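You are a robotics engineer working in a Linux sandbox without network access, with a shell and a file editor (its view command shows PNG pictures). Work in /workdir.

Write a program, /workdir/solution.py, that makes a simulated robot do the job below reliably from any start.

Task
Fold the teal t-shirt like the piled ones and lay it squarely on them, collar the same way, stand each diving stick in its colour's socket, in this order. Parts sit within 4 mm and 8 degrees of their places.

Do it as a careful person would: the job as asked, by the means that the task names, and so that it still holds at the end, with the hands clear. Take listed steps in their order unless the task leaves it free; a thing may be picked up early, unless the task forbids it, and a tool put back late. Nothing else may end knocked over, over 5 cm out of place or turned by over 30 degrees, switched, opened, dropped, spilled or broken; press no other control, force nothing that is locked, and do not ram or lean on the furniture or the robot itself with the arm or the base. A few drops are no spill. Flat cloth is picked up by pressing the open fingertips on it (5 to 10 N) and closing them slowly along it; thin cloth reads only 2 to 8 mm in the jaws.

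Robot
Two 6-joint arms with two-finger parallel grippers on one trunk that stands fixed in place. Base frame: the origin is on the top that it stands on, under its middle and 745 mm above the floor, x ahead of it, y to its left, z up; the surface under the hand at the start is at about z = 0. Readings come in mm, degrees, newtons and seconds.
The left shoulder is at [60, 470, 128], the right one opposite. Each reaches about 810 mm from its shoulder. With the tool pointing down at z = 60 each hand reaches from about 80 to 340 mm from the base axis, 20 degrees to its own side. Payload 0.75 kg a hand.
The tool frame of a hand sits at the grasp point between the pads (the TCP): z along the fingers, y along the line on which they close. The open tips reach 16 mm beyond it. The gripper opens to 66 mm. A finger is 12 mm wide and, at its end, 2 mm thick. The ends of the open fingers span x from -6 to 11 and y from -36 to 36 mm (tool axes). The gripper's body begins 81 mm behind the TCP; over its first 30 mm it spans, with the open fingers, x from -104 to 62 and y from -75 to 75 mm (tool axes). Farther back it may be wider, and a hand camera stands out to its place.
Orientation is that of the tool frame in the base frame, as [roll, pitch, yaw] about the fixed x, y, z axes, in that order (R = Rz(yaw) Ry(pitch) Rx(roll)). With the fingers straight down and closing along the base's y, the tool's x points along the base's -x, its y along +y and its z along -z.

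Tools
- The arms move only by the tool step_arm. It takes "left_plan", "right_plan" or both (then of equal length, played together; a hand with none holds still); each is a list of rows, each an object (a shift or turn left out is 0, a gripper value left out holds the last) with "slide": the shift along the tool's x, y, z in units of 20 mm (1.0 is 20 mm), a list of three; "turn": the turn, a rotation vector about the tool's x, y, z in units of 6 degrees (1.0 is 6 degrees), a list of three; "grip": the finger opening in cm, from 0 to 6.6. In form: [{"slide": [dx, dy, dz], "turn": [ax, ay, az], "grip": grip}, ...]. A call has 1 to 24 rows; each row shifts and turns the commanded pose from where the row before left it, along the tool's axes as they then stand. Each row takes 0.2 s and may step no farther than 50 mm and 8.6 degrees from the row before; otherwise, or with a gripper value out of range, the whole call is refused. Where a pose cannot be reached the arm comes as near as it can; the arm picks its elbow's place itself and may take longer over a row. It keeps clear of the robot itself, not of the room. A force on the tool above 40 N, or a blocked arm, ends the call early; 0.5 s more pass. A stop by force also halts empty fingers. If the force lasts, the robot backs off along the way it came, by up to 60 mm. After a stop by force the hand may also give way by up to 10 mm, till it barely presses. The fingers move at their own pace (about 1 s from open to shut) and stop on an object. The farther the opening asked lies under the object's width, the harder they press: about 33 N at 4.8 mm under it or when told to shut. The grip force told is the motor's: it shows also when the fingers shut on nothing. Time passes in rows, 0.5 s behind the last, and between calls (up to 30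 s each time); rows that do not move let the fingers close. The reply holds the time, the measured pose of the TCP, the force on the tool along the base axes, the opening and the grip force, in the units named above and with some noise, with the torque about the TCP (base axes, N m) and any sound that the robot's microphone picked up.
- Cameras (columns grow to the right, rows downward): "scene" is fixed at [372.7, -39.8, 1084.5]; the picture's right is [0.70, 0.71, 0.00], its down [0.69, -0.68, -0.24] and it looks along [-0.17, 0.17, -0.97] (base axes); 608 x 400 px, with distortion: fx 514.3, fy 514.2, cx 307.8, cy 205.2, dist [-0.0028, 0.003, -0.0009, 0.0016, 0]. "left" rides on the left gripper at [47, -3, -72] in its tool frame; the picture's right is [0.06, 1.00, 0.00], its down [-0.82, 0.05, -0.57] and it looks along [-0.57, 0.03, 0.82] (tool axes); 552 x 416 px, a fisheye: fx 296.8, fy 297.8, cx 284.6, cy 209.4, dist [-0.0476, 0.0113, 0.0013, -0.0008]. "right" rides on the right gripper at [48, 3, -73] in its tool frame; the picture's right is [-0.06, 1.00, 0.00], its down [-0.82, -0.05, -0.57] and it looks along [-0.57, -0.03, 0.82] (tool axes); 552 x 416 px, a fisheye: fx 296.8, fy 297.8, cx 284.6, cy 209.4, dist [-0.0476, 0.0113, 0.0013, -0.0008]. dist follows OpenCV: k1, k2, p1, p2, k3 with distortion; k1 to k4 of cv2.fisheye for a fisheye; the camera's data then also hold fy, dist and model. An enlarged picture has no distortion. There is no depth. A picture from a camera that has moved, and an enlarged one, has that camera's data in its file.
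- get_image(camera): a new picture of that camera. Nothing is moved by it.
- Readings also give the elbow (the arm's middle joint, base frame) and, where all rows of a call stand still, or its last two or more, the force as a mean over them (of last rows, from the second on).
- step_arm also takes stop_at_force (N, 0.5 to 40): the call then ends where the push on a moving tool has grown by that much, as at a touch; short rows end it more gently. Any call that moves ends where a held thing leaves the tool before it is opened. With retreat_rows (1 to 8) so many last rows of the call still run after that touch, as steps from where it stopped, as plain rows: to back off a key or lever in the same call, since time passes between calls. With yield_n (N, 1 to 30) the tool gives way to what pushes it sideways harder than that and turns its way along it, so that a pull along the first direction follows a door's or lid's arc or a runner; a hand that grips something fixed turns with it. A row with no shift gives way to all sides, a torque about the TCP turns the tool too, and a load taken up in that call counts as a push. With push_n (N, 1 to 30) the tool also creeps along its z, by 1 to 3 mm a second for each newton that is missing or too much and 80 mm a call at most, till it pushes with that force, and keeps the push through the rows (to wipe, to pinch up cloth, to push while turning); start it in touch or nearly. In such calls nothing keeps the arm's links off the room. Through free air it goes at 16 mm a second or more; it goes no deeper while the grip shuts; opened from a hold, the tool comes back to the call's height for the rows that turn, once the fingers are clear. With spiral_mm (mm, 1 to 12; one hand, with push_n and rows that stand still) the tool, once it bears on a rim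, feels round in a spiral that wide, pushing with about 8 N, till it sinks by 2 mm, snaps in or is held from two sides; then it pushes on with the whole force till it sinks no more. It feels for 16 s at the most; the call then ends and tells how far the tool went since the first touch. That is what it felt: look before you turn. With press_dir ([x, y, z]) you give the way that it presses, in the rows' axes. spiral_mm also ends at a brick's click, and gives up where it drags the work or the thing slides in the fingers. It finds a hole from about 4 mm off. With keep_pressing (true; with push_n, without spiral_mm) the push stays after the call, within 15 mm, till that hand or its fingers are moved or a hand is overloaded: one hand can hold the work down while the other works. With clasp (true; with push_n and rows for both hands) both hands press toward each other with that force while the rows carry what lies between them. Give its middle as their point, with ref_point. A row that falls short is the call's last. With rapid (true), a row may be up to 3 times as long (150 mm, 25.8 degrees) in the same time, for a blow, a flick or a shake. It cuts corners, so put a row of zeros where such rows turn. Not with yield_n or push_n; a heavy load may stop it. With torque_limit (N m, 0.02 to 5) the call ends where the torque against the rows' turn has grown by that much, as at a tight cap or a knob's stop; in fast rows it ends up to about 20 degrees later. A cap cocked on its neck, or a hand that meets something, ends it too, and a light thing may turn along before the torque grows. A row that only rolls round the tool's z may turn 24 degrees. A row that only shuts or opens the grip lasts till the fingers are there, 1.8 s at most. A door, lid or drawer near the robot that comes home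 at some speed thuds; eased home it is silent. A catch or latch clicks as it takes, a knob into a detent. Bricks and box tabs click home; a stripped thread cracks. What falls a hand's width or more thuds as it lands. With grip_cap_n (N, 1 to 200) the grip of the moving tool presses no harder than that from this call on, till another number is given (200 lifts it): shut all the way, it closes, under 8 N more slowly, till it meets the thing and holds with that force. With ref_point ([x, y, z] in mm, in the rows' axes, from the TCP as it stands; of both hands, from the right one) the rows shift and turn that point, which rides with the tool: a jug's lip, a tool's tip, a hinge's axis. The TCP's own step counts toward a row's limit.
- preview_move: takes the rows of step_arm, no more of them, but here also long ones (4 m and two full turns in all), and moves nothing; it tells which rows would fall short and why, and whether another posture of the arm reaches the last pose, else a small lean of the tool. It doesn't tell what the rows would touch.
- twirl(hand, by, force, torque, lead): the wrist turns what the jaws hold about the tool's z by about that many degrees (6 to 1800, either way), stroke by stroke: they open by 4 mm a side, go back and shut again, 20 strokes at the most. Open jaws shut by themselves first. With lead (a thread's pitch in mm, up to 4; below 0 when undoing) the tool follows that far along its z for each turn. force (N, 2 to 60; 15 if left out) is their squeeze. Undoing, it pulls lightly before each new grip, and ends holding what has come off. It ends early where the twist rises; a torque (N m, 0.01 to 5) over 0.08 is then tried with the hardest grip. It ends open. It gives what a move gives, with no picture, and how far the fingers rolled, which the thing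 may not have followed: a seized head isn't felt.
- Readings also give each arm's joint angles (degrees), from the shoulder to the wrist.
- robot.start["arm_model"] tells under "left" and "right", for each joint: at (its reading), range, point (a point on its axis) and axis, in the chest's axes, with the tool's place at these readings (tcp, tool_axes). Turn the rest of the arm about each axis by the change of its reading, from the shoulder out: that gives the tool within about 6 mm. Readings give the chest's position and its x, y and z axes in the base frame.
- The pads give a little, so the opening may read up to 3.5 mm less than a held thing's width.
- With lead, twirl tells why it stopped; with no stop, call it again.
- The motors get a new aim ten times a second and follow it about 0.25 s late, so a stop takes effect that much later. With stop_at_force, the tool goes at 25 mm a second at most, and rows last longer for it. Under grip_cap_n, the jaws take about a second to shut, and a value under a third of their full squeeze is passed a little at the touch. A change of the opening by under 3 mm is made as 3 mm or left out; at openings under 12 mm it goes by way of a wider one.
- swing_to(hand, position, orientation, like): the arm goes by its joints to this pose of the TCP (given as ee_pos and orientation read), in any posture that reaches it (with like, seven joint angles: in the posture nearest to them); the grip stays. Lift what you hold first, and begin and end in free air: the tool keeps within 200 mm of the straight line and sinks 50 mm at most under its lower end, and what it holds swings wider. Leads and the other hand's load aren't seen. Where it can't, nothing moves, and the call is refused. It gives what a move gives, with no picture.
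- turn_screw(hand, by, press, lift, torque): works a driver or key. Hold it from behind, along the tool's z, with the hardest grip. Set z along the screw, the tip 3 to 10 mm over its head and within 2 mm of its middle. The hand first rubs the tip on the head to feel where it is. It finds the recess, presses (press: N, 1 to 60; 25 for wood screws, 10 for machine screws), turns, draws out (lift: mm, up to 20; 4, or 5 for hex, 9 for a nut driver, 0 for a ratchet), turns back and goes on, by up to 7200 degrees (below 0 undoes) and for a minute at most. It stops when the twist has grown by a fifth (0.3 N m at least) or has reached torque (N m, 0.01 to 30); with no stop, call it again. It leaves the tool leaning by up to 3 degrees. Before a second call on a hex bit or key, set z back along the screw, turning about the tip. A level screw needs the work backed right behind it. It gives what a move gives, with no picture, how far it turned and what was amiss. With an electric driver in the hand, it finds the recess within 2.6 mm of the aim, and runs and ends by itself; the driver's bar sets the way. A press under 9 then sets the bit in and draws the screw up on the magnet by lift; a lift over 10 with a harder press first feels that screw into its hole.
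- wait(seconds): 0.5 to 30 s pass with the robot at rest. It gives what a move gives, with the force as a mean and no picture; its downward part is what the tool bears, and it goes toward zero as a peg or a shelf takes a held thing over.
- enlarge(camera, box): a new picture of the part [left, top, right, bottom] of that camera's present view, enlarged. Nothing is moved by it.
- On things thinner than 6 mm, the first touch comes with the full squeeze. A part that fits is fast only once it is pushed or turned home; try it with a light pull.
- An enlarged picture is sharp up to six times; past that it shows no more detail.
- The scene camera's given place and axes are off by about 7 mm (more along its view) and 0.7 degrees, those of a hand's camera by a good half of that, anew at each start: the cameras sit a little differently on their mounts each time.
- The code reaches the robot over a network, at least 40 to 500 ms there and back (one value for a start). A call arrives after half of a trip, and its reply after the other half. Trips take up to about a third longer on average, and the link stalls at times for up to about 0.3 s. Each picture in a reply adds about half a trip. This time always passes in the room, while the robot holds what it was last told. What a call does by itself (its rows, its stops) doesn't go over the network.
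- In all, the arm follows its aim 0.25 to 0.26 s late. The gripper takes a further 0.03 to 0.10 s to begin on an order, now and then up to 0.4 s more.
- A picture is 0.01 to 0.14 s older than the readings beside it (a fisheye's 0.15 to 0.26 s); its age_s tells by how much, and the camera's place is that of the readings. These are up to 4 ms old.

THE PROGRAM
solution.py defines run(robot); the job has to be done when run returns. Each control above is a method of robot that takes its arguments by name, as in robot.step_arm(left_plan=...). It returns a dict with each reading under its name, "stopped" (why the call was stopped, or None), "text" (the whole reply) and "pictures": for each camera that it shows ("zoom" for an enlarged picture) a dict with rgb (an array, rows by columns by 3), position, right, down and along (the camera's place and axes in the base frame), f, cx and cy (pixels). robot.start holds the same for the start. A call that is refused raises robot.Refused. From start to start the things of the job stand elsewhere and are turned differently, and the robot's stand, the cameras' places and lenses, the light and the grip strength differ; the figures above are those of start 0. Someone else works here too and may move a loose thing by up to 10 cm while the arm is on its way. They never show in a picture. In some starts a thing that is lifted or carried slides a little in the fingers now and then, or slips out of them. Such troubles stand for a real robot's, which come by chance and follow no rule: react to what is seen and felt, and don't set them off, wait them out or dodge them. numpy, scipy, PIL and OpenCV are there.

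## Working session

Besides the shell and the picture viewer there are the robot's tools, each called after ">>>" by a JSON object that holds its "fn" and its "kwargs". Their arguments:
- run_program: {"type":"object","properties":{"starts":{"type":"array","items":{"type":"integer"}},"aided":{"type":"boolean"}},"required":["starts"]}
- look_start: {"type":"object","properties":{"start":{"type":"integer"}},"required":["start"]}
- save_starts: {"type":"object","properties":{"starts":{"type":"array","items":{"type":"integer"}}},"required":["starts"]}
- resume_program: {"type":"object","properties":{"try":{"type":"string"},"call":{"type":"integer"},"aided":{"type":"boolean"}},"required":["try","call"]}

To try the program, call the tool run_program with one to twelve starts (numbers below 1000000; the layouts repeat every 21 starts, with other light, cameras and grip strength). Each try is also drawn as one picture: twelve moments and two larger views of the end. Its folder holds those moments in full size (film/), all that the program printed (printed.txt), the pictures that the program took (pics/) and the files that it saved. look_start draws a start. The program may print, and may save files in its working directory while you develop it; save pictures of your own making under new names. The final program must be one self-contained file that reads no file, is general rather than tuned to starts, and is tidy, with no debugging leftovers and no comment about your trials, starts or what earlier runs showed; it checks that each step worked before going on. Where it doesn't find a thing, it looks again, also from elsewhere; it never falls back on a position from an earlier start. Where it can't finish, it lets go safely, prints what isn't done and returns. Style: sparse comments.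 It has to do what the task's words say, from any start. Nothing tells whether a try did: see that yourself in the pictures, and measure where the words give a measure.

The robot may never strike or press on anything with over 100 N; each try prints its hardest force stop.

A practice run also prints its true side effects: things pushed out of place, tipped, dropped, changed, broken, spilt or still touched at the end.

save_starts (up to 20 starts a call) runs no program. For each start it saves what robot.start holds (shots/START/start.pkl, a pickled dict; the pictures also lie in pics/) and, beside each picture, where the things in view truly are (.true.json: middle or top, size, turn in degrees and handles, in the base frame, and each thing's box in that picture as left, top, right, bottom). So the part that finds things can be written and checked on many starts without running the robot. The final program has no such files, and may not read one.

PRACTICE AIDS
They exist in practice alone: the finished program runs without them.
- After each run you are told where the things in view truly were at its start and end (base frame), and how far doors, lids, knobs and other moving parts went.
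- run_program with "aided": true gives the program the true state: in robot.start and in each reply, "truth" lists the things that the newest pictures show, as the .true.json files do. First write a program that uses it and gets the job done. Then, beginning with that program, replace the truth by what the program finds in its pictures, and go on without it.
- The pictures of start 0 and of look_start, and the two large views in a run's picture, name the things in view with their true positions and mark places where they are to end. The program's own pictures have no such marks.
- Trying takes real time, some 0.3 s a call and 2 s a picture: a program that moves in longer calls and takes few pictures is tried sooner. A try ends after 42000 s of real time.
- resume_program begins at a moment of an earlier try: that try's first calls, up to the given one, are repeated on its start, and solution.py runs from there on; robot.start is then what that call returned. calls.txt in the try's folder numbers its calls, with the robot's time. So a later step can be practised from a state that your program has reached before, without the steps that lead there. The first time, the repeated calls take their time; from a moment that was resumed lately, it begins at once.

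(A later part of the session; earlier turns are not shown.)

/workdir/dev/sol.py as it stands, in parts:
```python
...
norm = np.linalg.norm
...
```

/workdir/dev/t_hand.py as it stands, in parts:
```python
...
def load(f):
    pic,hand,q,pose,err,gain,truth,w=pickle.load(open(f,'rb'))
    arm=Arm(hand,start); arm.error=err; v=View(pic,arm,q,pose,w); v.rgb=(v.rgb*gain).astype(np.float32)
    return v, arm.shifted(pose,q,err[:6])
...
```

```bash
cd /workdir/runs; for k in 192 205; do echo == $k; awk '/TROUBLE/{f=1} f' 023_start$k/log.txt | grep -v -E 'pressed|high|touch|over |lifted' | cut -c1-190 | head -90; done
```

```text
== 192
[481 t=884.2 r=12319] TROUBLE the t-shirt could not be spread out
[485 t=893.2 r=12342] plan pink [-25, -26, -11, -6, 12, 11, 10, 9]
[488 t=898.0 r=12353]   there pink [100.0, 0.0]
[490 t=901.5 r=12361] shut l:[362, 294, 3] F[-3, 2, 11] w17.5 g32.9 
[494 t=908.2 r=12382]   in hand [0.7, 0.4, -2.1] 0.3 [True, True]
[494 t=908.2 r=12382]   mouth [-0.7, -0.2] 0.63411176
[499 t=912.0 r=12394]   low off [-0.8, 0.8, 4.6] TRUE [-3.0, -1.0] 10.0 tilt 1 cam [1.0, 0.3]
[507 t=926.7 r=12443] plan yellow [1, 11, 15, 13]
[511 t=931.1 r=12453]   there yellow [100.0, 0.0]
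[513 t=934.6 r=12460] shut l:[455, 98, -1] F[2, -1, 7] w17.5 g33.3 
[517 t=941.7 r=12481]   in hand [0.2, 3.6, -2.9] 1.0 [True, True]
[517 t=941.7 r=12481]   mouth [0.4, -1.7] 0.7716082
[520 t=944.0 r=12488]   low off [0.2, 1.1, 7.4] TRUE [2.0, -1.0] 13.0 tilt 0 cam [0.8, 0.6]
[537 t=967.2 r=12554] plan green [3, 2, -4, -4, -28, -12, -7]
[540 t=971.5 r=12563]   there green [100.0, 0.0]
[542 t=974.9 r=12577] shut l:[367, 159, 3] F[-1, 2, 13] w17.7 g33.4 
[546 t=980.9 r=12604]   in hand [1.2, -2.3, -4.5] 1.4 [True, True]
[546 t=980.9 r=12604]   mouth [0.3, 0.6] 0.74097663
[551 t=984.7 r=12615]   low off [-0.9, 0.6, 5.8] TRUE [0.0, 2.0] 8.0 tilt 1 cam [-0.7, -0.7]
[581 t=1026.2 r=12723] plan red [19, 17, 15, 13, 19, 17, 15, 13]
[584 t=1032.1 r=12737]   there red [100.0, 0.0]
[586 t=1035.6 r=12746] shut l:[403, 240, 2] F[-10, 6, 14] w17.5 g32.6 
[587 t=1037.0 r=12751]    nudged left [404.3, 230.9, 250.0] [404.3, 230.9, 250.0] 12.0
[591 t=1042.6 r=12769]   in hand [-3.5, -0.8, -2.5] 2.5 [True, True]
[591 t=1042.6 r=12769]   mouth [-0.8, -0.0] 0.5605095
[596 t=1046.5 r=12779]   low off [-0.6, -0.8, 7.3] TRUE [-2.0, -2.0] 12.0 tilt 180 cam [0.9, 0.4]
[604 t=1060.6 r=12822] plan blue [3, -3, -5, 9, 3, -3, -5]
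[607 t=1065.2 r=12832]   there blue [100.0, 0.0]
[609 t=1068.7 r=12839] shut l:[458, 301, 2] F[-6, 2, 11] w17.5 g33.2 
[610 t=1070.7 r=12843] STOP l:[454, 302, 137] F[-2, 1, -1] w0.0 g25.8 stopped in row 4 (left hand): the held thing left the tool; the commanded pose is now the measured one
[610 t=1070.7 r=12843] SHORT 0 4 [[-3.0, 0.0, -22.0]] t: 1070.7 left_ee_pos: [463.5, 318.6, 160.4] left_orientation: [-178.2, 47.4, 104.9] left_contact_force: [-2.3, 0.6, -0.8] left_wrist_to
[614 t=1075.3 r=12856] plan blue [9, 3, -3, -5, 9, 3, -3, -5]
[614 t=1075.3 r=12856]    nudged left [487.2, 227.7, 190.0] [487.2, 227.7, 190.0] 12.0
[618 t=1082.0 r=12873]   there blue [100.0, 0.0]
[620 t=1085.5 r=12884] shut l:[487, 237, 2] F[8, -8, 1] w17.5 g32.8 
[620 t=1085.5 r=12884]    nudged left [488.2, 226.3, 170.0] [488.2, 226.3, 170.0] 8.0
[621 t=1086.9 r=12889]    nudged left [487.9, 227.5, 250.0] [487.9, 227.5, 250.0] 16.0
[625 t=1091.9 r=12907]   in hand [-1.1, -1.0, -1.0] 0.9 [True, True]
[625 t=1091.9 r=12907]   mouth [-0.9, -0.4] 0.7891012
[628 t=1094.0 r=12914]   low off [-0.4, -0.2, 7.3] TRUE [0.0, -2.0] 11.0 tilt 179 cam [0.1, 1.0]
[635 t=1107.6 r=12950] check green 100.0
[635 t=1107.6 r=12950] check blue 100.0
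[635 t=1107.6 r=12950] check pink 100.0
[635 t=1107.6 r=12950] check red 100.0
[635 t=1107.6 r=12950] check yellow 100.0
[659 t=1136.9 r=13017] check green 100.0
[659 t=1136.9 r=13017] check blue 100.0
[659 t=1136.9 r=13017] check pink 100.0
[659 t=1136.9 r=13017] check red 100.0
[659 t=1136.9 r=13017] check yellow 100.0
[683 t=1166.8 r=13092] check green 100.0
[683 t=1166.8 r=13092] check blue 100.0
[683 t=1166.8 r=13092] check pink 100.0
[683 t=1166.8 r=13092] check red 100.0
[683 t=1166.8 r=13092] check yellow 100.0
[683 t=1166.8 r=13092] TROUBLE not standing in their sockets: the purple stick
[685 t=1170.7 r=13099] END [('teal t-shirt', [266.0, -110.0, 17.0], None), ('red diving stick', [295.0, 309.0, 66.0], 180), ('yellow diving stick', [246.0, 308.0, 66.0], 0), ('green diving s
== 205
[472 t=884.7 r=11719] TROUBLE the t-shirt could not be spread out
[476 t=892.7 r=11740] plan pink [6, 9, 9, 8, 19, 17, 15, 12]
[480 t=898.3 r=11754]   there pink [100.0, 0.0]
[482 t=902.0 r=11764] shut l:[405, 300, 5] F[-5, 4, 15] w17.8 g23.1 
[486 t=908.8 r=11788]   in hand [-3.2, -1.3, -0.9] 1.9 [True, True]
[486 t=908.8 r=11788]   mouth [-2.8, -0.2] 0.5640481
[491 t=912.9 r=11805]   low off [-2.6, 1.1, 7.3] TRUE [-4.0, 1.0] 9.0 tilt 0 cam [1.0, 0.3]
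[498 t=925.7 r=11846] plan yellow [7, 17]
[498 t=925.7 r=11846]    nudged left [529.0, 57.1, 190.0] [529.0, 57.1, 190.0] 8.0
[502 t=930.9 r=11862]   there yellow [100.0, 0.0]
[504 t=934.6 r=11871] shut l:[524, 45, 8] F[-3, 2, 3] w17.8 g23.3 
[505 t=936.1 r=11876]    nudged left [525.3, 54.0, 250.0] [525.3, 54.0, 250.0] 12.0
[509 t=943.1 r=11903]   in hand [0.2, -0.5, 0.7] 0.4 [False, True]
[509 t=943.1 r=11903]   mouth [0.3, -2.4] 0.62703466
[514 t=947.5 r=11921]   low off [-0.1, 0.1, 5.7] TRUE [-7.0, -3.0] 5.0 tilt 3 cam [0.8, 0.5]
[523 t=977.5 r=12031]   in hand [-3.6, -0.8, 4.7] 1.2 [True, True]
[523 t=977.5 r=12031]   mouth [-0.6, 0.6] 0.73673034
[526 t=980.1 r=12042]   low off [1.0, 0.0, 7.2] TRUE [-4.0, -4.0] 4.0 tilt 3 cam [0.8, 0.5]
[535 t=1009.9 r=12142]   in hand [0.0, -0.1, 1.8] 0.2 [False, True]
[535 t=1009.9 r=12142]   mouth [0.2, -0.5] 0.59589523
[540 t=1014.2 r=12156]   low off [-0.5, 0.2, 6.5] TRUE [-8.0, -5.0] 8.0 tilt 7 cam [0.9, 0.5]
[543 t=1039.3 r=12250] STOP l:[301, 252, 87] F[1, 0, -1] w15.2 g23.4 stopped in row 4 (left hand): it sank and bears again, or is held from two sides; the commanded pose is now the measured 
[548 t=1045.2 r=12270]   in hand [-0.1, 0.1, 0.3] 0.1 [False, True]
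[548 t=1045.2 r=12270]   mouth [-0.3, 0.7] 0.7211606
[553 t=1049.5 r=12285]   low off [-3.1, 0.3, 5.3] TRUE [-14.0, -6.0] 11.0 tilt 16 cam [0.9, 0.5]
[560 t=1062.4 r=12325] plan green [1, 8, 7, 6]
[564 t=1067.6 r=12338]   there green [100.0, 0.0]
[566 t=1071.3 r=12345] shut l:[431, 89, 4] F[-5, 4, 11] w17.8 g22.7 
[571 t=1079.0 r=12370]   in hand [5.8, 2.0, -1.6] 3.3 [True, True]
[571 t=1079.0 r=12370]   mouth [3.4, 4.2] 0.63086396
[574 t=1081.3 r=12378]   in hand [5.2, 1.1, -2.2] 3.0 [True, True]
[574 t=1081.3 r=12378]   mouth [-0.4, -0.0] 0.6356667
[576 t=1082.8 r=12383]   in hand [5.2, 0.9, -2.2] 3.0 [True, True]
[576 t=1082.8 r=12383]   mouth [0.0, -0.2] 0.61717886
[578 t=1084.0 r=12388]   in hand [0.0, 0.0, -2.4] 0.4 [False, True]
[578 t=1084.0 r=12388]   mouth [0.2, 0.1] 0.6542863
[583 t=1088.2 r=12400]   low off [0.4, 0.4, 6.8] TRUE [2.0, 3.0] 10.0 tilt 2 cam [-1.0, -0.2]
[592 t=1117.9 r=12500]   in hand [0.0, 0.0, -0.6] 0.1 [False, True]
[592 t=1117.9 r=12500]   mouth [0.4, -0.4] 0.6966174
[596 t=1121.5 r=12512]   low off [0.6, 0.2, 7.2] TRUE [5.0, 3.0] 10.0 tilt 5 cam [-1.0, -0.2]
[604 t=1150.3 r=12608]   in hand [0.0, -0.2, -0.9] 0.2 [False, True]
[604 t=1150.3 r=12608]   mouth [-0.3, -0.6] 0.714382
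[609 t=1154.8 r=12620]   low off [-0.9, 0.0, 5.8] TRUE [6.0, 4.0] 9.0 tilt 8 cam [-1.0, -0.2]
[618 t=1184.7 r=12732]   in hand [-0.0, 0.2, 0.3] 0.1 [False, True]
[618 t=1184.7 r=12732]   mouth [0.6, 0.4] 0.72768515
[623 t=1189.1 r=12745]   low off [-0.5, 2.0, 5.3] TRUE [7.0, 5.0] 8.0 tilt 7 cam [-1.0, -0.2]
[629 t=1216.6 r=12835] plan green [1, 8, 7, 6]
[637 t=1232.6 r=12887] plan green [-2, 10, 11, 10]
[641 t=1237.5 r=12899]   there green [100.0, 0.0]
[643 t=1241.2 r=12907] shut l:[427, 98, 3] F[-3, 2, 9] w17.8 g23.3 
[648 t=1250.1 r=12930]   in hand [1.1, 0.2, -4.6] 0.4 [True, True]
[648 t=1250.1 r=12930]   mouth [1.4, -1.6] 0.66595894
[653 t=1254.4 r=12943]   low off [0.3, 1.1, 6.8] TRUE [1.0, 2.0] 11.0 tilt 1 cam [-0.0, 1.0]
[660 t=1269.0 r=12980] plan purple [-1, 9, -3, -6]
[664 t=1274.2 r=12990]   there purple [100.0, 0.0]
[666 t=1278.0 r=12996] shut l:[472, 117, 4] F[0, 0, 6] w17.8 g22.9 
[670 t=1284.7 r=13013]   in hand [2.3, -0.3, -1.3] 1.4 [True, True]
[670 t=1284.7 r=13013]   mouth [3.4, 7.2] 0.8317986
[674 t=1288.3 r=13023]   low off [0.5, 0.2, 7.1] TRUE [1.2, 1.3] 9.0 tilt 1 cam [-1.0, -0.0]
[681 t=1303.1 r=13068] plan red [17, 14, 12, 12, 10, 9, 7]
[681 t=1303.1 r=13068]    nudged left [459.5, 180.2, 190.0] [459.5, 180.2, 190.0] 8.0
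[685 t=1310.5 r=13085]   there red [100.0, 0.0]
[687 t=1314.2 r=13092] shut l:[459, 188, 4] F[-4, -1, 10] w17.8 g23.3 
[688 t=1315.8 r=13097]    nudged left [459.0, 181.7, 250.0] [459.0, 181.7, 250.0] 16.0
[691 t=1320.4 r=13112]   in hand [0.7, -1.2, -1.8] 0.4 [True, True]
[691 t=1320.4 r=13112]   mouth [-0.3, -7.1] 0.52016985
[696 t=1324.7 r=13124]   low off [-0.8, -0.0, 5.8] TRUE [-1.2, 0.7] 9.0 tilt 180 cam [0.8, 0.6]
[702 t=1335.0 r=13156] plan blue [8, 1, -1, -3]
[705 t=1339.5 r=13167]   there blue [100.0, 0.0]
[707 t=1343.2 r=13174] shut l:[506, 252, 6] F[-2, 2, 14] w17.8 g22.7 
[711 t=1351.2 r=13200]   in hand [0.7, -1.4, -0.2] 0.8 [True, True]
[711 t=1351.2 r=13200]   mouth [-1.1, -1.4] 0.6546355
[716 t=1355.5 r=13214]   low off [0.4, 2.0, 4.5] TRUE [1.4, 1.6] 6.0 tilt 1 cam [0.0, 1.0]
[723 t=1370.5 r=13274] check red 100.0
[723 t=1370.5 r=13274] check blue 100.0
[723 t=1370.5 r=13274] check purple 100.0
[723 t=1370.5 r=13274] check pink 100.0
[723 t=1370.5 r=13274] check yellow 66.3
[723 t=1370.5 r=13274] check green 100.0
[725 t=1373.3 r=13280] check yellow 78.7
[727 t=1377.5 r=13289] check yellow 74.2
[747 t=1403.9 r=13355] check red 100.0
[747 t=1403.9 r=13355] check blue 100.0
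[747 t=1403.9 r=13355] check purple 100.0
[747 t=1403.9 r=13355] check pink 100.0
[747 t=1403.9 r=13355] check green 78.7
[749 t=1406.7 r=13362] check green 97.8
[769 t=1433.7 r=13428] check red 100.0
[769 t=1433.7 r=13428] check blue 100.0
[769 t=1433.7 r=13428] check purple 100.0
```

```bash
cd /workdir/runs; tail -1 023_start192/log.txt | cut -c1-900; grep -E 'mark err|calibrated' 023_start192/log.txt | cut -c1-400; sed -n '/plan green \[3, 2/,/plan red/p' 023_start192/log.txt | cut -c1-160; ls 023_start192 | tr '\n' ' ' | cut -c1-1500; echo; sed -n '/plan yellow \[7, 17/,/plan green \[1, 8/p' 023_start205/log.txt | grep -E 'pressed|spiral|low off|shut|lifted' | cut -c1-330
```

```text
[685 t=1170.7 r=13099] END [('teal t-shirt', [266.0, -110.0, 17.0], None), ('red diving stick', [295.0, 309.0, 66.0], 180), ('yellow diving stick', [246.0, 308.0, 66.0], 0), ('green diving stick', [194.0, 309.0, 66.0], 0), ('blue diving stick', [296.0, 260.0, 66.0], 180), ('pink diving stick', [246.0, 259.0, 66.0], 0), ('purple diving stick', [396.0, -11.0, 8.0], 90), ('diving stick stand', [245.0, 284.0, 18.0], 0), ('folded white t-shirt', [208.0, 81.0, 31.0], 0), ('folded orange t-shirt', [209.0, 91.0, 10.0], 0)]
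[33 t=48.4 r=129] calibrated {'left': 56, 'right': 49} [1.6, 1.0, -0.4, -3.5, 1.6, -0.6, -1.2, -0.5, 2.2, -0.3, 0.1, 0.1] [0.2, -0.2, 0.4, -1.1, 1.4, -0.9, 1.5, 1.9, -1.0, 0.5, 0.4, 0.2] res 0.3
[33 t=48.4 r=129]   mark errors [[-7, -1, 0], [-6, 1, 2], [-7, 0, 0], [-7, 0, 0], [-6, 1, 3], [-6, 1, 2], [-8, -3, 0], [-9, -1, 0], [-6, -2, 0], [-9, -1, 0], [-8, -2, 0], [-10, -1, 0]]
[537 t=967.2 r=12554] plan green [3, 2, -4, -4, -28, -12, -7]
[539 t=971.5 r=12561] over l:[366, 161, 18] F[2, -1, 4] w35.4 g0.1 
[540 t=971.5 r=12563]   there green [100.0, 0.0]
[541 t=973.7 r=12567] touch l:[368, 161, 3] F[-6, 6, 16] w36.3 g2.6 
[542 t=974.9 r=12577] shut l:[367, 159, 3] F[-1, 2, 13] w17.7 g33.4 
[543 t=976.4 r=12589] lifted l:[364, 161, 138] F[1, -1, -8] w17.5 g32.3 
[545 t=980.9 r=12602] high l:[206, 325, 237] F[2, -6, 3] w17.5 g32.4 
[546 t=980.9 r=12604]   in hand [1.2, -2.3, -4.5] 1.4 [True, True]
[546 t=980.9 r=12604]   mouth [0.3, 0.6] 0.74097663
[551 t=984.7 r=12615]   low off [-0.9, 0.6, 5.8] TRUE [0.0, 2.0] 8.0 tilt 1 cam [-0.7, -0.7]
[552 t=987.1 r=12621]   pressed 32.0 xy [187.7, 309.7] [0.5, -0.8, 4.3] 17.5
[553 t=989.4 r=12627]   pressed 23.5 xy [188.6, 309.1] [0.5, -1.4, 5.7] 17.5
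[554 t=991.6 r=12634]   pressed 14.0 xy [188.0, 308.8] [1.3, -0.4, 6.1] 17.5
[555 t=993.9 r=12641]   pressed 6.8 xy [188.1, 308.1] [0.5, -1.3, 5.5] 17.5
[581 t=1026.2 r=12723] plan red [19, 17, 15, 13, 19, 17, 15, 13]
calls.txt film film.png log.txt pics printed.txt s038.pkl s043.pkl s055.pkl s076.pkl s088.pkl s107.pkl s132.pkl s145.pkl s164.pkl s188.pkl s200.pkl s217.pkl s230.pkl s251.pkl s263.pkl s284.pkl s296.pkl s313.pkl s335.pkl s348.pkl s365.pkl s377.pkl s394.pkl s406.pkl s423.pkl s435.pkl s452.pkl s464.pkl s481.pkl solution.py v003.pkl v005.pkl v007.pkl v009.pkl v011.pkl v013.pkl v015.pkl v017.pkl v019.pkl v023.pkl v025.pkl v027.pkl v029.pkl v031.pkl v033.pkl v036.pkl v038.pkl v041.pkl v043.pkl v045.pkl v053.pkl v055.pkl v057.pkl v059.pkl v070.pkl v072.pkl v074.pkl v076.pkl v078.pkl v086.pkl v088.pkl v090.pkl v092.pkl v103.pkl v105.pkl v107.pkl v109.pkl v111.pkl v128.pkl v130.pkl v132.pkl v134.pkl v143.pkl v145.pkl v147.pkl v149.pkl v160.pkl v162.pkl v164.pkl v166.pkl v168.pkl v182.pkl v184.pkl v186.pkl v188.pkl v190.pkl v198.pkl v200.pkl v202.pkl v204.pkl v215.pkl v217.pkl v219.pkl v228.pkl v230.pkl v232.pkl v234.pkl v245.pkl v247.pkl v249.pkl v251.pkl v253.pkl v261.pkl v263.pkl v265.pkl v267.pkl v278.pkl v280.pkl v282.pkl v284.pkl v286.pkl v294.pkl v296.pkl v298.pkl v300.pkl v311.pkl v313.pkl v315.pkl v317.pkl v331.pkl v333.pkl v335.pkl v337.pkl v346.pkl v348.pkl v350.pkl v352.pkl v363.pkl v365.pkl v367.pkl v375.pkl v377.pkl v379.pkl v381.pkl v392.pkl v394.pkl v396.pkl v404.pkl v406.pkl v408.pkl v410.pkl v421.pkl v423.pkl v425.pkl v433.pkl v435.pkl v437.pkl v439.pkl v450.pkl v452.pkl v454.pkl v462.pkl v464.pkl v466.pkl v468.pkl v479.pkl v481.pkl v485.pkl v488.pkl v494.pkl v499.pkl

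[504 t=934.6 r=11871] shut l:[524, 45, 8] F[-3, 2, 3] w17.8 g23.3 
[505 t=936.1 r=11876] lifted l:[524, 44, 134] F[3, -3, -6] w17.8 g23.1 
[514 t=947.5 r=11921]   low off [-0.1, 0.1, 5.7] TRUE [-7.0, -3.0] 5.0 tilt 3 cam [0.8, 0.5]
[515 t=950.3 r=11929]   pressed 36.4 xy [293.4, 258.5] [-0.7, 0.7, 8.2] 17.8
[516 t=952.6 r=11938]   pressed 36.4 xy [293.2, 258.4] [-0.5, 0.7, 8.3] 17.8
[517 t=969.5 r=12004]   spiral ] right_wrist_torque: [-0.03, 0.03, -0.02] right_width: 66.0 right_grasp_force: 0.0 right_joint angles: [-37.1, -26.1, 0.0, 105.6, -3.2, 100.9, 1.3] right_elbow: [-2.0, -423.0, 424.0] left joints allow a turn about the tool's z of: [210.0, -130.0] the left tool went since the first touch: [-2.9, 4.
[518 t=971.8 r=12012]   pressed 33.2 xy [290.7, 260.8] [-6.2, -0.9, 7.7] 15.5
[519 t=974.1 r=12019]   pressed 32.8 xy [291.1, 261.4] [-7.7, -0.4, 8.7] 15.5
[526 t=980.1 r=12042]   low off [1.0, 0.0, 7.2] TRUE [-4.0, -4.0] 4.0 tilt 3 cam [0.8, 0.5]
[527 t=982.7 r=12048]   pressed 36.9 xy [293.8, 259.3] [2.6, 0.0, 8.6] 15.5
[528 t=985.0 r=12056]   pressed 36.9 xy [293.7, 259.0] [-0.3, 0.2, 8.2] 15.5
[529 t=1001.9 r=12114]   spiral  0.06] right_wrist_torque: [0.0, 0.01, 0.0] right_width: 66.0 right_grasp_force: 0.0 right_joint angles: [-37.1, -26.1, 0.0, 105.6, -3.2, 100.9, 1.3] right_elbow: [-3.0, -422.9, 424.0] left joints allow a turn about the tool's z of: [210.0, -130.0] the left tool went since the first touch: [3.9, 2
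[530 t=1004.2 r=12121]   pressed 32.9 xy [297.3, 260.3] [-9.2, 3.8, 7.1] 15.2
[531 t=1006.5 r=12130]   pressed 32.9 xy [297.4, 260.3] [-3.2, 2.0, 10.0] 15.2
[540 t=1014.2 r=12156]   low off [-0.5, 0.2, 6.5] TRUE [-8.0, -5.0] 8.0 tilt 7 cam [0.9, 0.5]
[541 t=1016.9 r=12164]   pressed 34.1 xy [293.5, 259.4] [4.1, 0.2, 10.1] 15.2
[542 t=1019.1 r=12173]   pressed 34.1 xy [293.7, 259.2] [3.0, 0.6, 9.1] 15.2
[543 t=1039.3 r=12250]   spiral -26.1, 0.0, 105.6, -3.2, 100.9, 1.3] right_elbow: [-3.0, -422.9, 424.0] left joints allow a turn about the tool's z of: [210.0, -130.0] the left tool went since the first touch: [5.3, -7.3, -35.4] chest position: [0.0, -0.0, 128.1] chest axes: [[1.0, 0.0, 0.0], [0.0, 1.0, 0.0], [0.0, 0.0, 1.0]] st
[544 t=1041.6 r=12258]   pressed -1.5 xy [299.9, 250.1] [2.0, 0.6, 7.5] 15.2
[553 t=1049.5 r=12285]   low off [-3.1, 0.3, 5.3] TRUE [-14.0, -6.0] 11.0 tilt 16 cam [0.9, 0.5]
[554 t=1052.1 r=12292]   pressed 29.9 xy [294.0, 257.3] [1.4, 0.6, 3.9] 15.2
[555 t=1054.4 r=12300]   pressed 13.5 xy [294.1, 258.0] [-0.3, 0.2, 4.1] 15.2
[556 t=1056.7 r=12309]   pressed -0.4 xy [293.2, 257.8] [0.3, -0.3, 5.2] 15.5
```

```bash
cd /workdir/dev; cat src/a_core.py | sed -n 1,486p | grep -v '^\s*$' | sed -n 1,420p
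```

```text
"""Fold the teal t-shirt onto the pile, then stand the diving sticks in their sockets.
Lengths are in mm, angles in degrees, places in the robot's base frame.
"""
import itertools
import time
import cv2
import numpy as np
from scipy.ndimage import map_coordinates
from scipy.optimize import least_squares
from scipy.spatial.distance import cdist
from scipy.spatial.transform import Rotation
import os, pickle  #D
class Trouble(Exception):
    """A step that could not be carried out."""
# ---------------------------------------------------------------- geometry
def vec(*v):
    return np.array(v[0] if len(v) == 1 else v, float)
UP = vec(0, 0, 1)
TOOL = vec([[0, 0, 1], [0, 1, 0], [-1, 0, 0]])
TIP = 16.0
norm = np.linalg.norm
def unit(v):
    return vec(v) / (norm(v) + 1e-12)
def at(p, z):
    return vec(p[0], p[1], z)
def heading(v):
    return np.degrees(np.arctan2(v[1], v[0]))
def bearing(angle):
    return vec(np.cos(np.radians(angle)), np.sin(np.radians(angle)))
def left_of(v):
    return vec(-v[1], v[0])
def wrap(angle, period=360):
    return (angle + period / 2) % period - period / 2
def spin(axis, angle):
    c, s = np.cos(np.radians(angle)), np.sin(np.radians(angle))
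    if axis == "x":
        return np.array([[1, 0, 0], [0, c, -s], [0, s, c]])
    if axis == "y":
        return np.array([[c, 0, s], [0, 1, 0], [-s, 0, c]])
    return np.array([[c, -s, 0], [s, c, 0], [0, 0, 1]])
def turned(rotvec):
    return cv2.Rodrigues(np.radians(rotvec))[0]
def turn_between(a, b):
    """Rotation vector from frame a to frame b, in the axes of a."""
    return np.degrees(cv2.Rodrigues(a.T @ b)[0].ravel())
def aim(azimuth, dip, roll=0.0):
    """Tool frame pointing to an azimuth and below level; at roll 0 the camera is underneath."""
    return spin("z", azimuth) @ spin("y", dip) @ spin("x", roll) @ TOOL
def blend(a, b, t):
    return a[0] + (b[0] - a[0]) * t, a[1] @ turned(turn_between(a[1], b[1]) * t)
def along_path(poses, t):
    i = min(int(t * (len(poses) - 1)), len(poses) - 2)
    return blend(poses[i], poses[i + 1], t * (len(poses) - 1) - i)
def by_tips(tips, frame):
    return vec(tips) - frame[:, 2] * TIP, frame
def tips_of(pose):
    return pose[0] + pose[1][:, 2] * TIP
class Frame:
    """A place and a direction on the table; s runs along the direction and w to its left."""
    def __init__(self, origin, angle):
        self.origin, self.angle = vec(origin[:2]), float(angle)
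        self.axes = vec(bearing(angle), bearing(angle + 90))
    def place(self, s, w):
        return self.origin + vec(s, w) @ self.axes
    def places(self, points):
        return self.origin + vec(points) @ self.axes
    def local(self, points):
        return (vec(points)[..., :2] - self.origin) @ self.axes.T
# ---------------------------------------------------------------- arms
def clearance(pose, points, opening):
    """Least distance of the points from the gripper's body and fingers."""
    x, y, z = ((points - pose[0]) @ pose[1]).T
    y, back = np.abs(y), np.clip(-z + TIP, 0, 97) / 97
    body = np.maximum.reduce([-104 - x, x - 62, y - 75, z + 81, -260 - z])
    camera = np.maximum.reduce([np.abs(x - 47) - 18, y - 20, np.abs(z + 76) - 16])
    fingers = np.maximum.reduce([np.abs(x - 2) - 9 - 16 * back, y - opening / 2 - 3 - 40 * back,
                                 opening / 2 - 8 - y, z - TIP, -81 - z])
    return min(body.min(), camera.min(), fingers.min() + 8)
HULL = vec([(x, y, z) for z in (-81, -125) for x in (-104, -50, 5, 62) for y in (-75, -38, 0, 38, 75)
            if x in (-104, 62) or abs(y) == 75]
           + [(x * i + 2, y * j, z) for x, y, z in ((10, 32, -20), (15, 50, -55), (50, 50, -200))
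              for i in (1, -1) for j in (1, -1)] + [(65, 20, -64), (65, -20, -64)])
def hull_of(places, frames):
    return places[..., None, :] + HULL @ np.swapaxes(frames, -1, -2)
class Arm:
    """Kinematics of one arm. `error` holds its joint offsets and its camera's mounting error."""
    UPPER, FORE, HAND, BEND = 305.9, 300.0, 199.7, 11.3
    LOW = vec(-172, -101, 6, -172, -101, -172)
    HIGH = vec(172, 67, 174, 172, 122, 172)
    LEEWAY = sorted(itertools.product(range(-60, 61, 4), range(-80, 81, 10)), key=lambda o: abs(o[0]) + abs(o[1]))
    def __init__(self, name, start):
        self.name = name
        self.shoulder = vec(start["chest position"]) + start["arm_model"][name]["point"][1]
        self.mirror = np.diag([1.0, -1.0 if name == "left" else 1.0, 1.0])
        self.error = np.zeros(12)
    def forward(self, q):
        base, lean = spin("z", q[0]), np.radians(q[1] + self.BEND)
        fore = base @ spin("y", q[1] + q[2] - 90)
        frame = fore @ spin("x", q[3]) @ spin("y", q[4]) @ spin("x", q[5]) @ TOOL
        p = base @ vec(np.sin(lean), 0, np.cos(lean)) * self.UPPER
        p += fore[:, 0] * self.FORE + frame[:, 2] * self.HAND
        return self.shoulder + self.mirror @ p, self.mirror @ frame @ self.mirror
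    def solve(self, places, frames):
        """Joint angles of stacked poses with the wrist bent either way, and which of these are in range."""
        frames = self.mirror @ frames @ self.mirror
        x, y, z = ((places - self.shoulder) @ self.mirror - frames[..., 2] * self.HAND).T
        r, waist = np.hypot(x, y), np.arctan2(y, x)
        d = np.hypot(r, z)
        lean = np.arctan2(r, z) - np.arccos(np.clip(
            (self.UPPER ** 2 + d * d - self.FORE ** 2) / (2 * self.UPPER * d), -1, 1))
        rise = np.arctan2(z - self.UPPER * np.cos(lean), r - self.UPPER * np.sin(lean))
        cw, sw, cr, sr = np.cos(waist), np.sin(waist), np.cos(rise), np.sin(rise)
        fore = vec([[cw * cr, sw * cr, sr], [-sw, cw, 0 * r], [-cw * sr, -sw * sr, cr]]).transpose(2, 0, 1)
        m = (fore @ frames @ TOOL.T).transpose(1, 2, 0)
        lean -= np.radians(self.BEND)
        q = np.degrees([[waist, lean, np.pi / 2 - lean - rise, np.arctan2(s * m[1, 0], -s * m[2, 0]),
                         s * np.arccos(np.clip(m[0, 0], -1, 1)), np.arctan2(s * m[0, 1], s * m[0, 2])]
                        for s in (1, -1)]).transpose(0, 2, 1)
        return q, ((q >= self.LOW) & (q <= self.HIGH)).all(2) & (110 < d) & (d < self.UPPER + self.FORE - 9) & (r > 60)
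    def inverse(self, pose, near=np.zeros(6)):
        q, ok = self.solve(pose[0][None], pose[1][None])
        return min(q[ok], key=lambda q: np.abs(q - near)[3:] @ [2, 1, 1], default=None)
    def shifted(self, pose, q, offsets):
        """A pose that rides on the tool at joint angles q, once these are changed by offsets."""
        (p0, f0), (p1, f1) = self.forward(q), self.forward(q + offsets)
        return p1 + f1 @ f0.T @ (pose[0] - p0), f1 @ f0.T @ pose[1]
    def toward(self, p):
        return heading(vec(p[:2]) - self.shoulder[:2])
    def distance(self, p):
        return norm(vec(p[:2]) - self.shoulder[:2])
    def comfortable(self, places, frames):
        """Joint angles of stacked poses, and which of them leave some room at every joint."""
        q, ok = self.solve(places, frames)
        plain = np.abs(q[..., 3]).argmin(0), np.arange(len(places))
        q, ok = q[plain], ok[plain]
        _, _, elbow, roll, bend, twist = np.abs(q).T
        return q, ok & (elbow < 166) & (bend < 118) & (twist < 160) & ((bend > 18) | (roll < 8))
    def room(self, places, frames):
        """How far the hand and the forearm keep from the mast, and the hand from the arm's own foot."""
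        hull = hull_of(places, frames)
        mast = norm(hull[..., :2], axis=-1) - np.where(hull[..., 2] < 130, 48, 22)
        foot = norm(hull[..., :2] - self.shoulder[:2], axis=-1) - np.where(hull[..., 2] < 200, 62, 0)
        tips, body = ((places + frames[..., 2] * z - at(self.shoulder, 0))[..., None, :] for z in (TIP, -100))
        spare = np.minimum(norm(body[..., :2], axis=-1) - 170 - np.minimum(norm((tips - body)[..., :2], axis=-1) / 2, 27),
                           norm(tips[..., :2], axis=-1) - 145)
        low = 8 + 2 * spare + 3 * np.maximum(body[..., 2] - 155, 0)
        wrist = (places - frames[..., 2] * self.HAND - self.shoulder)[..., None, :2]
        forearm = norm(self.shoulder[:2] + wrist * np.linspace(0.6, 1, 11)[:, None], axis=-1) - 60
        return np.concatenate([mast, foot, low, forearm], -1).min(-1)
    def easy(self, pose, room=40):
        q, ok = self.comfortable(pose[0][None], pose[1][None])
        return ok[0] and q[0, 0] < 88 and self.room(*pose) > room
    def reaches(self, pose):
        out = at(bearing(self.toward(pose[0])), 0)
        return self.inverse((pose[0] - out * 10, pose[1])) is not None and self.room(pose[0] + out * 10, pose[1]) > 0
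    def nearest(self, pose, near):
        """The pose itself or, out of reach, one that leans and shifts as little as it must; and its joints."""
        out = at(bearing(self.toward(pose[0])), 0)
        for lean, shift in self.LEEWAY:
            option = pose[0] + out * shift, turned(np.cross(UP, out) * lean) @ pose[1]
            q = self.inverse(option, near)
            if q is not None:
                return option, q
        raise Trouble(f"the {self.name} hand cannot reach {pose[0].round()}")
    def route(self, q, start, end):
        """Poses from start to end: straight where the joints and the mast allow it, else in a bow or by the joints."""
        steps = np.linspace(0, 1, int(4 + norm(end[0] - start[0]) / 20 + norm(turn_between(start[1], end[1])) / 5))[1:]
        places, frames = (vec(part) for part in zip(*(blend(start, end, t) for t in steps)))
        needed = min(30, self.room(*start) - 4, self.room(*end) - 4)
        for bow in (0, 50, 100, 150):
            bowed = places + np.outer(np.sin(steps * np.pi), (bow, 0, 0))
            if self.room(bowed, frames).min() < needed:
                continue
            now = q
            for i, (options, ok) in enumerate(zip(*(np.swapaxes(a, 0, 1) for a in self.solve(bowed, frames)))):
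                step = min(options[ok], key=lambda o: np.abs(o - now).max(), default=None)
                if step is not None and (np.abs(step - now).max() < 30 or max(abs(now[4]), abs(step[4])) < 12):
                    now = step
                elif i > 1:
                    break
            else:
                return list(zip(bowed, frames)), now
        goal = self.nearest(end, q)[1]
        return [self.forward(q + (goal - q) * t) for t in np.linspace(0, 1, 31)[1:]], goal
# ---------------------------------------------------------------- pictures
WOOD = vec(155, 125, 90)
COLOURS = {  # hue range, least saturation
    "pink": (315, 352, 0.33), "red": (354, 373, 0.55), "yellow": (38, 62, 0.60),
    "green": (85, 145, 0.33), "blue": (215, 245, 0.35), "purple": (255, 300, 0.35),
    "teal": (160, 208, 0.27),
}
FINGER = vec([3, 30, 19], [12, 30, 19], [12, 38, 19], [18, 80, -45], [-20, 85, -81], [-20, 33, -65], [-8, 30, 0])
class Grid:
    """A top view's raster: rows run along x, columns along y."""
    def __init__(self, low, high, step):
        self.low, self.step = vec(low[:2]), step
        self.xy = np.stack(np.meshgrid(np.arange(low[0], high[0], step), np.arange(low[1], high[1], step),
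                                       indexing="ij"), -1)
        self.shape = self.xy.shape[:2]
    def places(self, pixels):
        return self.low + vec(pixels).reshape(-1, 2)[:, ::-1] * self.step
    def pixels(self, places):
        return (((vec(places)[..., :2] - self.low) / self.step)[..., ::-1]).round().astype(np.int32)
    def fill(self, polygon):
        return cv2.fillPoly(np.zeros(self.shape, np.uint8), [self.pixels(polygon)], 1) > 0
    def disc(self, diameter):
        return cv2.getStructuringElement(cv2.MORPH_ELLIPSE, (int(diameter / self.step) | 1,) * 2)
    def outlines(self, mask):
        found = cv2.findContours(mask.astype(np.uint8), cv2.RETR_EXTERNAL, cv2.CHAIN_APPROX_NONE)[0]
        return [self.places(c) for c in sorted(found, key=cv2.contourArea, reverse=True)]
class View:
    """A hand camera's picture, with the fingers masked out."""
    def __init__(self, picture, arm, q, tool, opening=66):
        self.picture, self.arm, self.q = picture, arm, q
        self.given = vec(picture["position"]), np.column_stack([picture[k] for k in ("right", "down", "along")])
        self.clear = np.zeros(picture["rgb"].shape[:2], np.uint8)
        cv2.circle(self.clear, (round(picture["cx"]), round(picture["cy"])), round(picture["f"]), 1, -1)
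        self.clear[[0, -1]] = self.clear[:, [0, -1]] = 0
        edge = np.vstack([np.linspace(a, b, 8) for a, b in zip(FINGER, np.roll(FINGER, -1, 0))])
        edge[:, 1] -= (66 - opening) / 2
        for side in (1, -1):
            outline = self.pixels(tool[0] + (edge * [1, side, 1]) @ tool[1].T, self.given)
            cv2.fillPoly(self.clear, [outline.round().astype(np.int32)], 0)
        self.rgb = picture["rgb"].astype(np.float32)
    def pose(self, error=None):
        error = self.arm.error if error is None else error
        p, frame = self.arm.shifted(self.given, self.q, error[:6])
        return p + frame @ error[6:9], frame @ turned(error[9:])
    def pixels(self, points, pose=None):
        p, frame = pose or self.pose()
        x, y, z = ((vec(points).reshape(-1, 3) - p) @ frame).T
        r = np.hypot(x, y) + 1e-9
        angle = np.minimum(np.arctan2(r, z), 1.7)
        scale = angle * np.polyval([*self.picture["dist"][3::-1], 1], angle ** 2) / r
        return np.column_stack([x * scale * self.picture["f"] + self.picture["cx"],
                                y * scale * self.picture["fy"] + self.picture["cy"]])
    def sample(self, points):
        """The colours seen at a raster of places, and which of them are in sight."""
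        uv = self.pixels(points).astype(np.float32).reshape(*points.shape[:2], 2)
        return (cv2.remap(self.rgb, uv, None, cv2.INTER_LINEAR),
                cv2.remap(self.clear, uv, None, cv2.INTER_NEAREST) > 0)
    def top(self, grid, z):
        return self.sample(np.dstack([grid.xy, np.full(grid.shape, z)]))
    def balance(self, gain):
        """White-balance on the table's wood, or with the given gain where little of it shows."""
        rgb, seen = self.top(Grid((120, -700), (500, 600), 10), 0)
        hue, saturation, value = cv2.cvtColor(rgb, cv2.COLOR_RGB2HSV).transpose(2, 0, 1)
        wood = seen & (np.abs(hue - 32) < 12) & (np.abs(saturation - 0.42) < 0.2) & (value > 20) & (value < 250)
        if wood.sum() > 300:
            gain = WOOD / np.median(rgb[wood], 0)
        self.rgb = (self.rgb * gain).astype(np.float32)
        return gain
def coloured(rgb, name, strictness=1.0):
    hue, saturation, value = cv2.cvtColor(rgb, cv2.COLOR_RGB2HSV).transpose(2, 0, 1)
    low, high, least = COLOURS[name]
    return ((hue - low) % 360 < high - low) & (saturation > least * strictness) & (value > 22)
def tidy(mask, grid, specks, gaps):
    mask = cv2.morphologyEx(mask.astype(np.uint8), cv2.MORPH_OPEN, grid.disc(specks))
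    return cv2.morphologyEx(mask, cv2.MORPH_CLOSE, grid.disc(gaps)) > 0
def measure(outline):
    """Middle, long direction, length, width and area of an outline's convex hull."""
    hull = cv2.convexHull(outline.astype(np.float32))
    m = cv2.moments(hull)
    if m["m00"] < 1:
        return outline[0], vec(1, 0), 0.0, 0.0, 0.0
    along = bearing(heading((m["mu20"] - m["mu02"], 2 * m["mu11"])) / 2)
    return (vec(m["m10"], m["m01"]) / m["m00"], along, np.ptp(outline @ along),
            np.ptp(outline @ left_of(along)), m["m00"])
# ---------------------------------------------------------------- robot
class Rig:
    """Moves the hands and takes pictures. Poses are true ones, corrected by the arms' calibration."""
    def __init__(self, robot):
        self.robot, self.last = robot, robot.start
        self.arms = {name: Arm(name, robot.start) for name in ("left", "right")}
        self.gain = {name: np.ones(3) for name in self.arms}
        self.calls, self.t0, self.truth = 0, time.time(), {t['name']: t for t in robot.start.get('truth', [])}  #D
    def log(self, *a):  #D
        with open('log.txt', 'a') as f:  #D
            print(f'[{self.calls} t={self.last["t"]} r={time.time() - self.t0:.0f}]', *[np.round(x, 1).tolist() if isinstance(x, (np.ndarray, float)) else x for x in a], file=f)  #D
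    def state(self, tag, hands=('left', 'right')):  #D
        self.log(tag, *[f"{h[0]}:{tips_of(self.pose(h)).round().astype(int).tolist()} F{self.force(h).round().astype(int).tolist()} w{self.width(h)} g{self.last[h + '_grasp_force']}" for h in hands], (self.last['stopped'] or '')[:200])  #D
    def joints(self, hand):
        return np.delete(vec(self.last[hand + "_joint angles"]), 2)
    def read_pose(self, hand):
        roll, pitch, yaw = self.last[hand + "_orientation"]
        return vec(self.last[hand + "_ee_pos"]), spin("z", yaw) @ spin("y", pitch) @ spin("x", roll)
    def pose(self, hand):
        arm = self.arms[hand]
        return arm.shifted(self.read_pose(hand), self.joints(hand), arm.error[:6])
    def tips(self, hand):
        return tips_of(self.pose(hand))
    def width(self, hand):
        return self.last[hand + "_width"]
    def force(self, hand):
        return vec(self.last[hand + "_contact_force"])
    def step(self, plans, **options):
        """Play rows; tells whether they ran to their end."""
        self.last = self.robot.step_arm(**{hand + "_plan": rows for hand, rows in plans.items()}, **options)
        self.calls += 1  #D
        self.truth.update({t['name']: t for t in self.last.get('truth', [])})  #D
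        if self.last["stopped"]: self.state('STOP', plans)  #D
        return not self.last["stopped"]
    def move(self, left=None, right=None, stride=47, rest=0):
        """Take the hands, in step, through their waypoints (place, frame[, opening]); tells whether they got there."""
        ways = {h: w if isinstance(w, list) else [w] for h, w in (("left", left), ("right", right)) if w is not None}
        if not ways:
            return True
        for hand in ways:
            self.unlock(hand)
        start, tracks, openings, share = {h: self.read_pose(h) for h in ways}, {}, {}, np.linspace(0, 1, 25)[1:]
        for hand, points in ways.items():
            arm, q, track = self.arms[hand], self.joints(hand), [start[hand]]
            for point in points:
                end, goal = arm.nearest(point[:2], q)
                if norm(end[0] - point[0]) + norm(turn_between(end[1], point[1])) > 5: self.log('   nudged', hand, point[0], end[0], norm(turn_between(end[1], point[1])))  #D
                path, q = arm.route(q, track[-1], arm.shifted(end, goal, -arm.error[:6]))
                track += [along_path(track[-1:] + path, t) for t in share]
            tracks[hand], openings[hand] = track, [point[2:] for point in points]
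        cost = np.max([[max(norm(a[0] - b[0]) / stride, norm(turn_between(a[1], b[1])) / 8.0, 1e-5)
                        for a, b in zip(track, track[1:])] for track in tracks.values()], 0)
        spent = np.r_[0, np.cumsum(cost)]
        times = np.interp(np.linspace(0, spent[-1], int(spent[-1]) + 2)[1:], spent, np.linspace(0, 1, len(spent)))
        plans = {}
        for hand, track in tracks.items():
            poses = [start[hand]] + [along_path(track, t) for t in times]
            plans[hand] = [row(a[1].T @ (b[0] - a[0]), turn_between(a[1], b[1]),
                               *openings[hand][int(t * len(openings[hand]) - 1e-6)])
                           for a, b, t in zip(poses, poses[1:], times)] + [row()] * rest
        for i in range(0, len(times) + rest, 24):
            done, t = self.step({hand: rows[i:i + 24] for hand, rows in plans.items()}), times[min(i + 23, len(times) - 1)]
            if not done or any(norm(self.read_pose(h)[0] - along_path(track, t)[0]) > 55 for h, track in tracks.items()):
                self.log('SHORT', i, len(times), [(self.read_pose(h)[0] - along_path(track, t)[0]).round().tolist() for h, track in tracks.items()], self.last.get('text', '')[:900].replace('\n', ' '))  #D
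                return False
        return True
    def unlock(self, hand):
        """An elbow that has snapped straight only comes free in a move by the joints."""
        arm, q = self.arms[hand], self.joints(hand)
        if q[2] < arm.BEND - 3:
            self.log('UNLOCK', hand, q)  #D
            q[1:3] = q[1] - 35, 55
            place, frame = arm.forward(q)
            self.last = self.robot.swing_to(hand=hand, position=place.tolist(), like=np.insert(q, 2, 0).tolist(),
                                            orientation=Rotation.from_matrix(frame).as_euler("xyz", True).tolist())
    def settle(self, tolerance, tries, **goals):
        """Make up for the joints' sag and friction."""
        for _ in range(tries):
            off = {h: goal[:2] for h, goal in goals.items() if norm(self.pose(h)[0] - goal[0]) > tolerance}
            if not off or not self.move(**off):
                break
    def grip(self, hands, opening, rows=3):
        return self.step({h: [row(opening=opening)] * rows for h in hands})
    def look(self, hand):
        r = self.robot.get_image(camera=hand)  #D
        self.calls += 1  #D
        self.truth.update({t['name']: t for t in r.get('truth', [])})  #D
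        picture = r["pictures"][hand]  #D
        picture = self.robot.get_image(camera=hand)["pictures"][hand]  #F
        view = View(picture, self.arms[hand], self.joints(hand), self.read_pose(hand), self.width(hand))
        self.gain[hand] = view.balance(self.gain[hand])
        pickle.dump((picture, hand, self.joints(hand), self.read_pose(hand), self.arms[hand].error, self.gain[hand], self.truth, self.width(hand)), open(f'v{self.calls:03d}.pkl', 'wb'))  #D
        return view
def row(slide=(0, 0, 0.02), turn=(0, 0, 0), opening=None):
    step = {"slide": [float(x) / 20 for x in slide], "turn": [float(x) / 6 for x in turn]}
    return step if opening is None else {**step, "grip": float(opening) / 10}
def viewing_pose(arm, target, distance, swing=0.0, slant=0.0, roll=0.0):
    """Tool pose that has the target in the part of the picture that the fingers leave free.
    The line of sight leans by slant from the vertical, away from the shoulder turned by swing.
    """
    azimuth = arm.toward(target) + swing
    sight = aim(azimuth, 90 - slant, roll)
    frame = sight @ spin("y", 15)
    return vec(target) - sight[:, 2] * distance - frame @ vec(47, 0, -72), frame
```

```bash
cd /workdir/dev; cat > /tmp/t1.py <<'E'
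import pickle,glob,sys,numpy as np,cv2
fs=sorted(glob.glob('/workdir/runs/023_start192/v*.pkl'))
last=None
for f in fs:
    d=pickle.load(open(f,'rb'))
    t=d[6].get('purple diving stick')
    if t and (last is None or np.linalg.norm(np.array(t['centre'])-last)>4):
        last=np.array(t['centre']); print(f[-8:],t['centre'],t.get('yaw'))
ims=[]
for n in (557,559,561,567,569,579):
    try: d=pickle.load(open(f'/workdir/runs/023_start192/v{n}.pkl','rb'))
    except Exception as e: print(e); continue
    ims.append(d[0]['rgb'][...,::-1])
while len(ims)%3: ims.append(ims[-1]*0)
cv2.imwrite('/tmp/a.png',np.vstack([np.hstack(ims[i:i+3]) for i in range(0,len(ims),3)]))
E
python /tmp/t1.py; ls /workdir/runs/023_start192/v5[5-8]*
```

```text
v003.pkl [383.0, -14.0, 8.0] -175.0
v462.pkl [396.0, -11.0, 8.0] -179.0
[Errno 2] No such file or directory: '/workdir/runs/023_start192/v557.pkl'
/workdir/runs/023_start192/v551.pkl
/workdir/runs/023_start192/v559.pkl
/workdir/runs/023_start192/v561.pkl
/workdir/runs/023_start192/v563.pkl
/workdir/runs/023_start192/v565.pkl
/workdir/runs/023_start192/v567.pkl
/workdir/runs/023_start192/v569.pkl
/workdir/runs/023_start192/v571.pkl
/workdir/runs/023_start192/v573.pkl
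/workdir/runs/023_start192/v575.pkl
/workdir/runs/023_start192/v577.pkl
/workdir/runs/023_start192/v579.pkl
/workdir/runs/023_start192/v581.pkl
/workdir/runs/023_start192/v584.pkl
```

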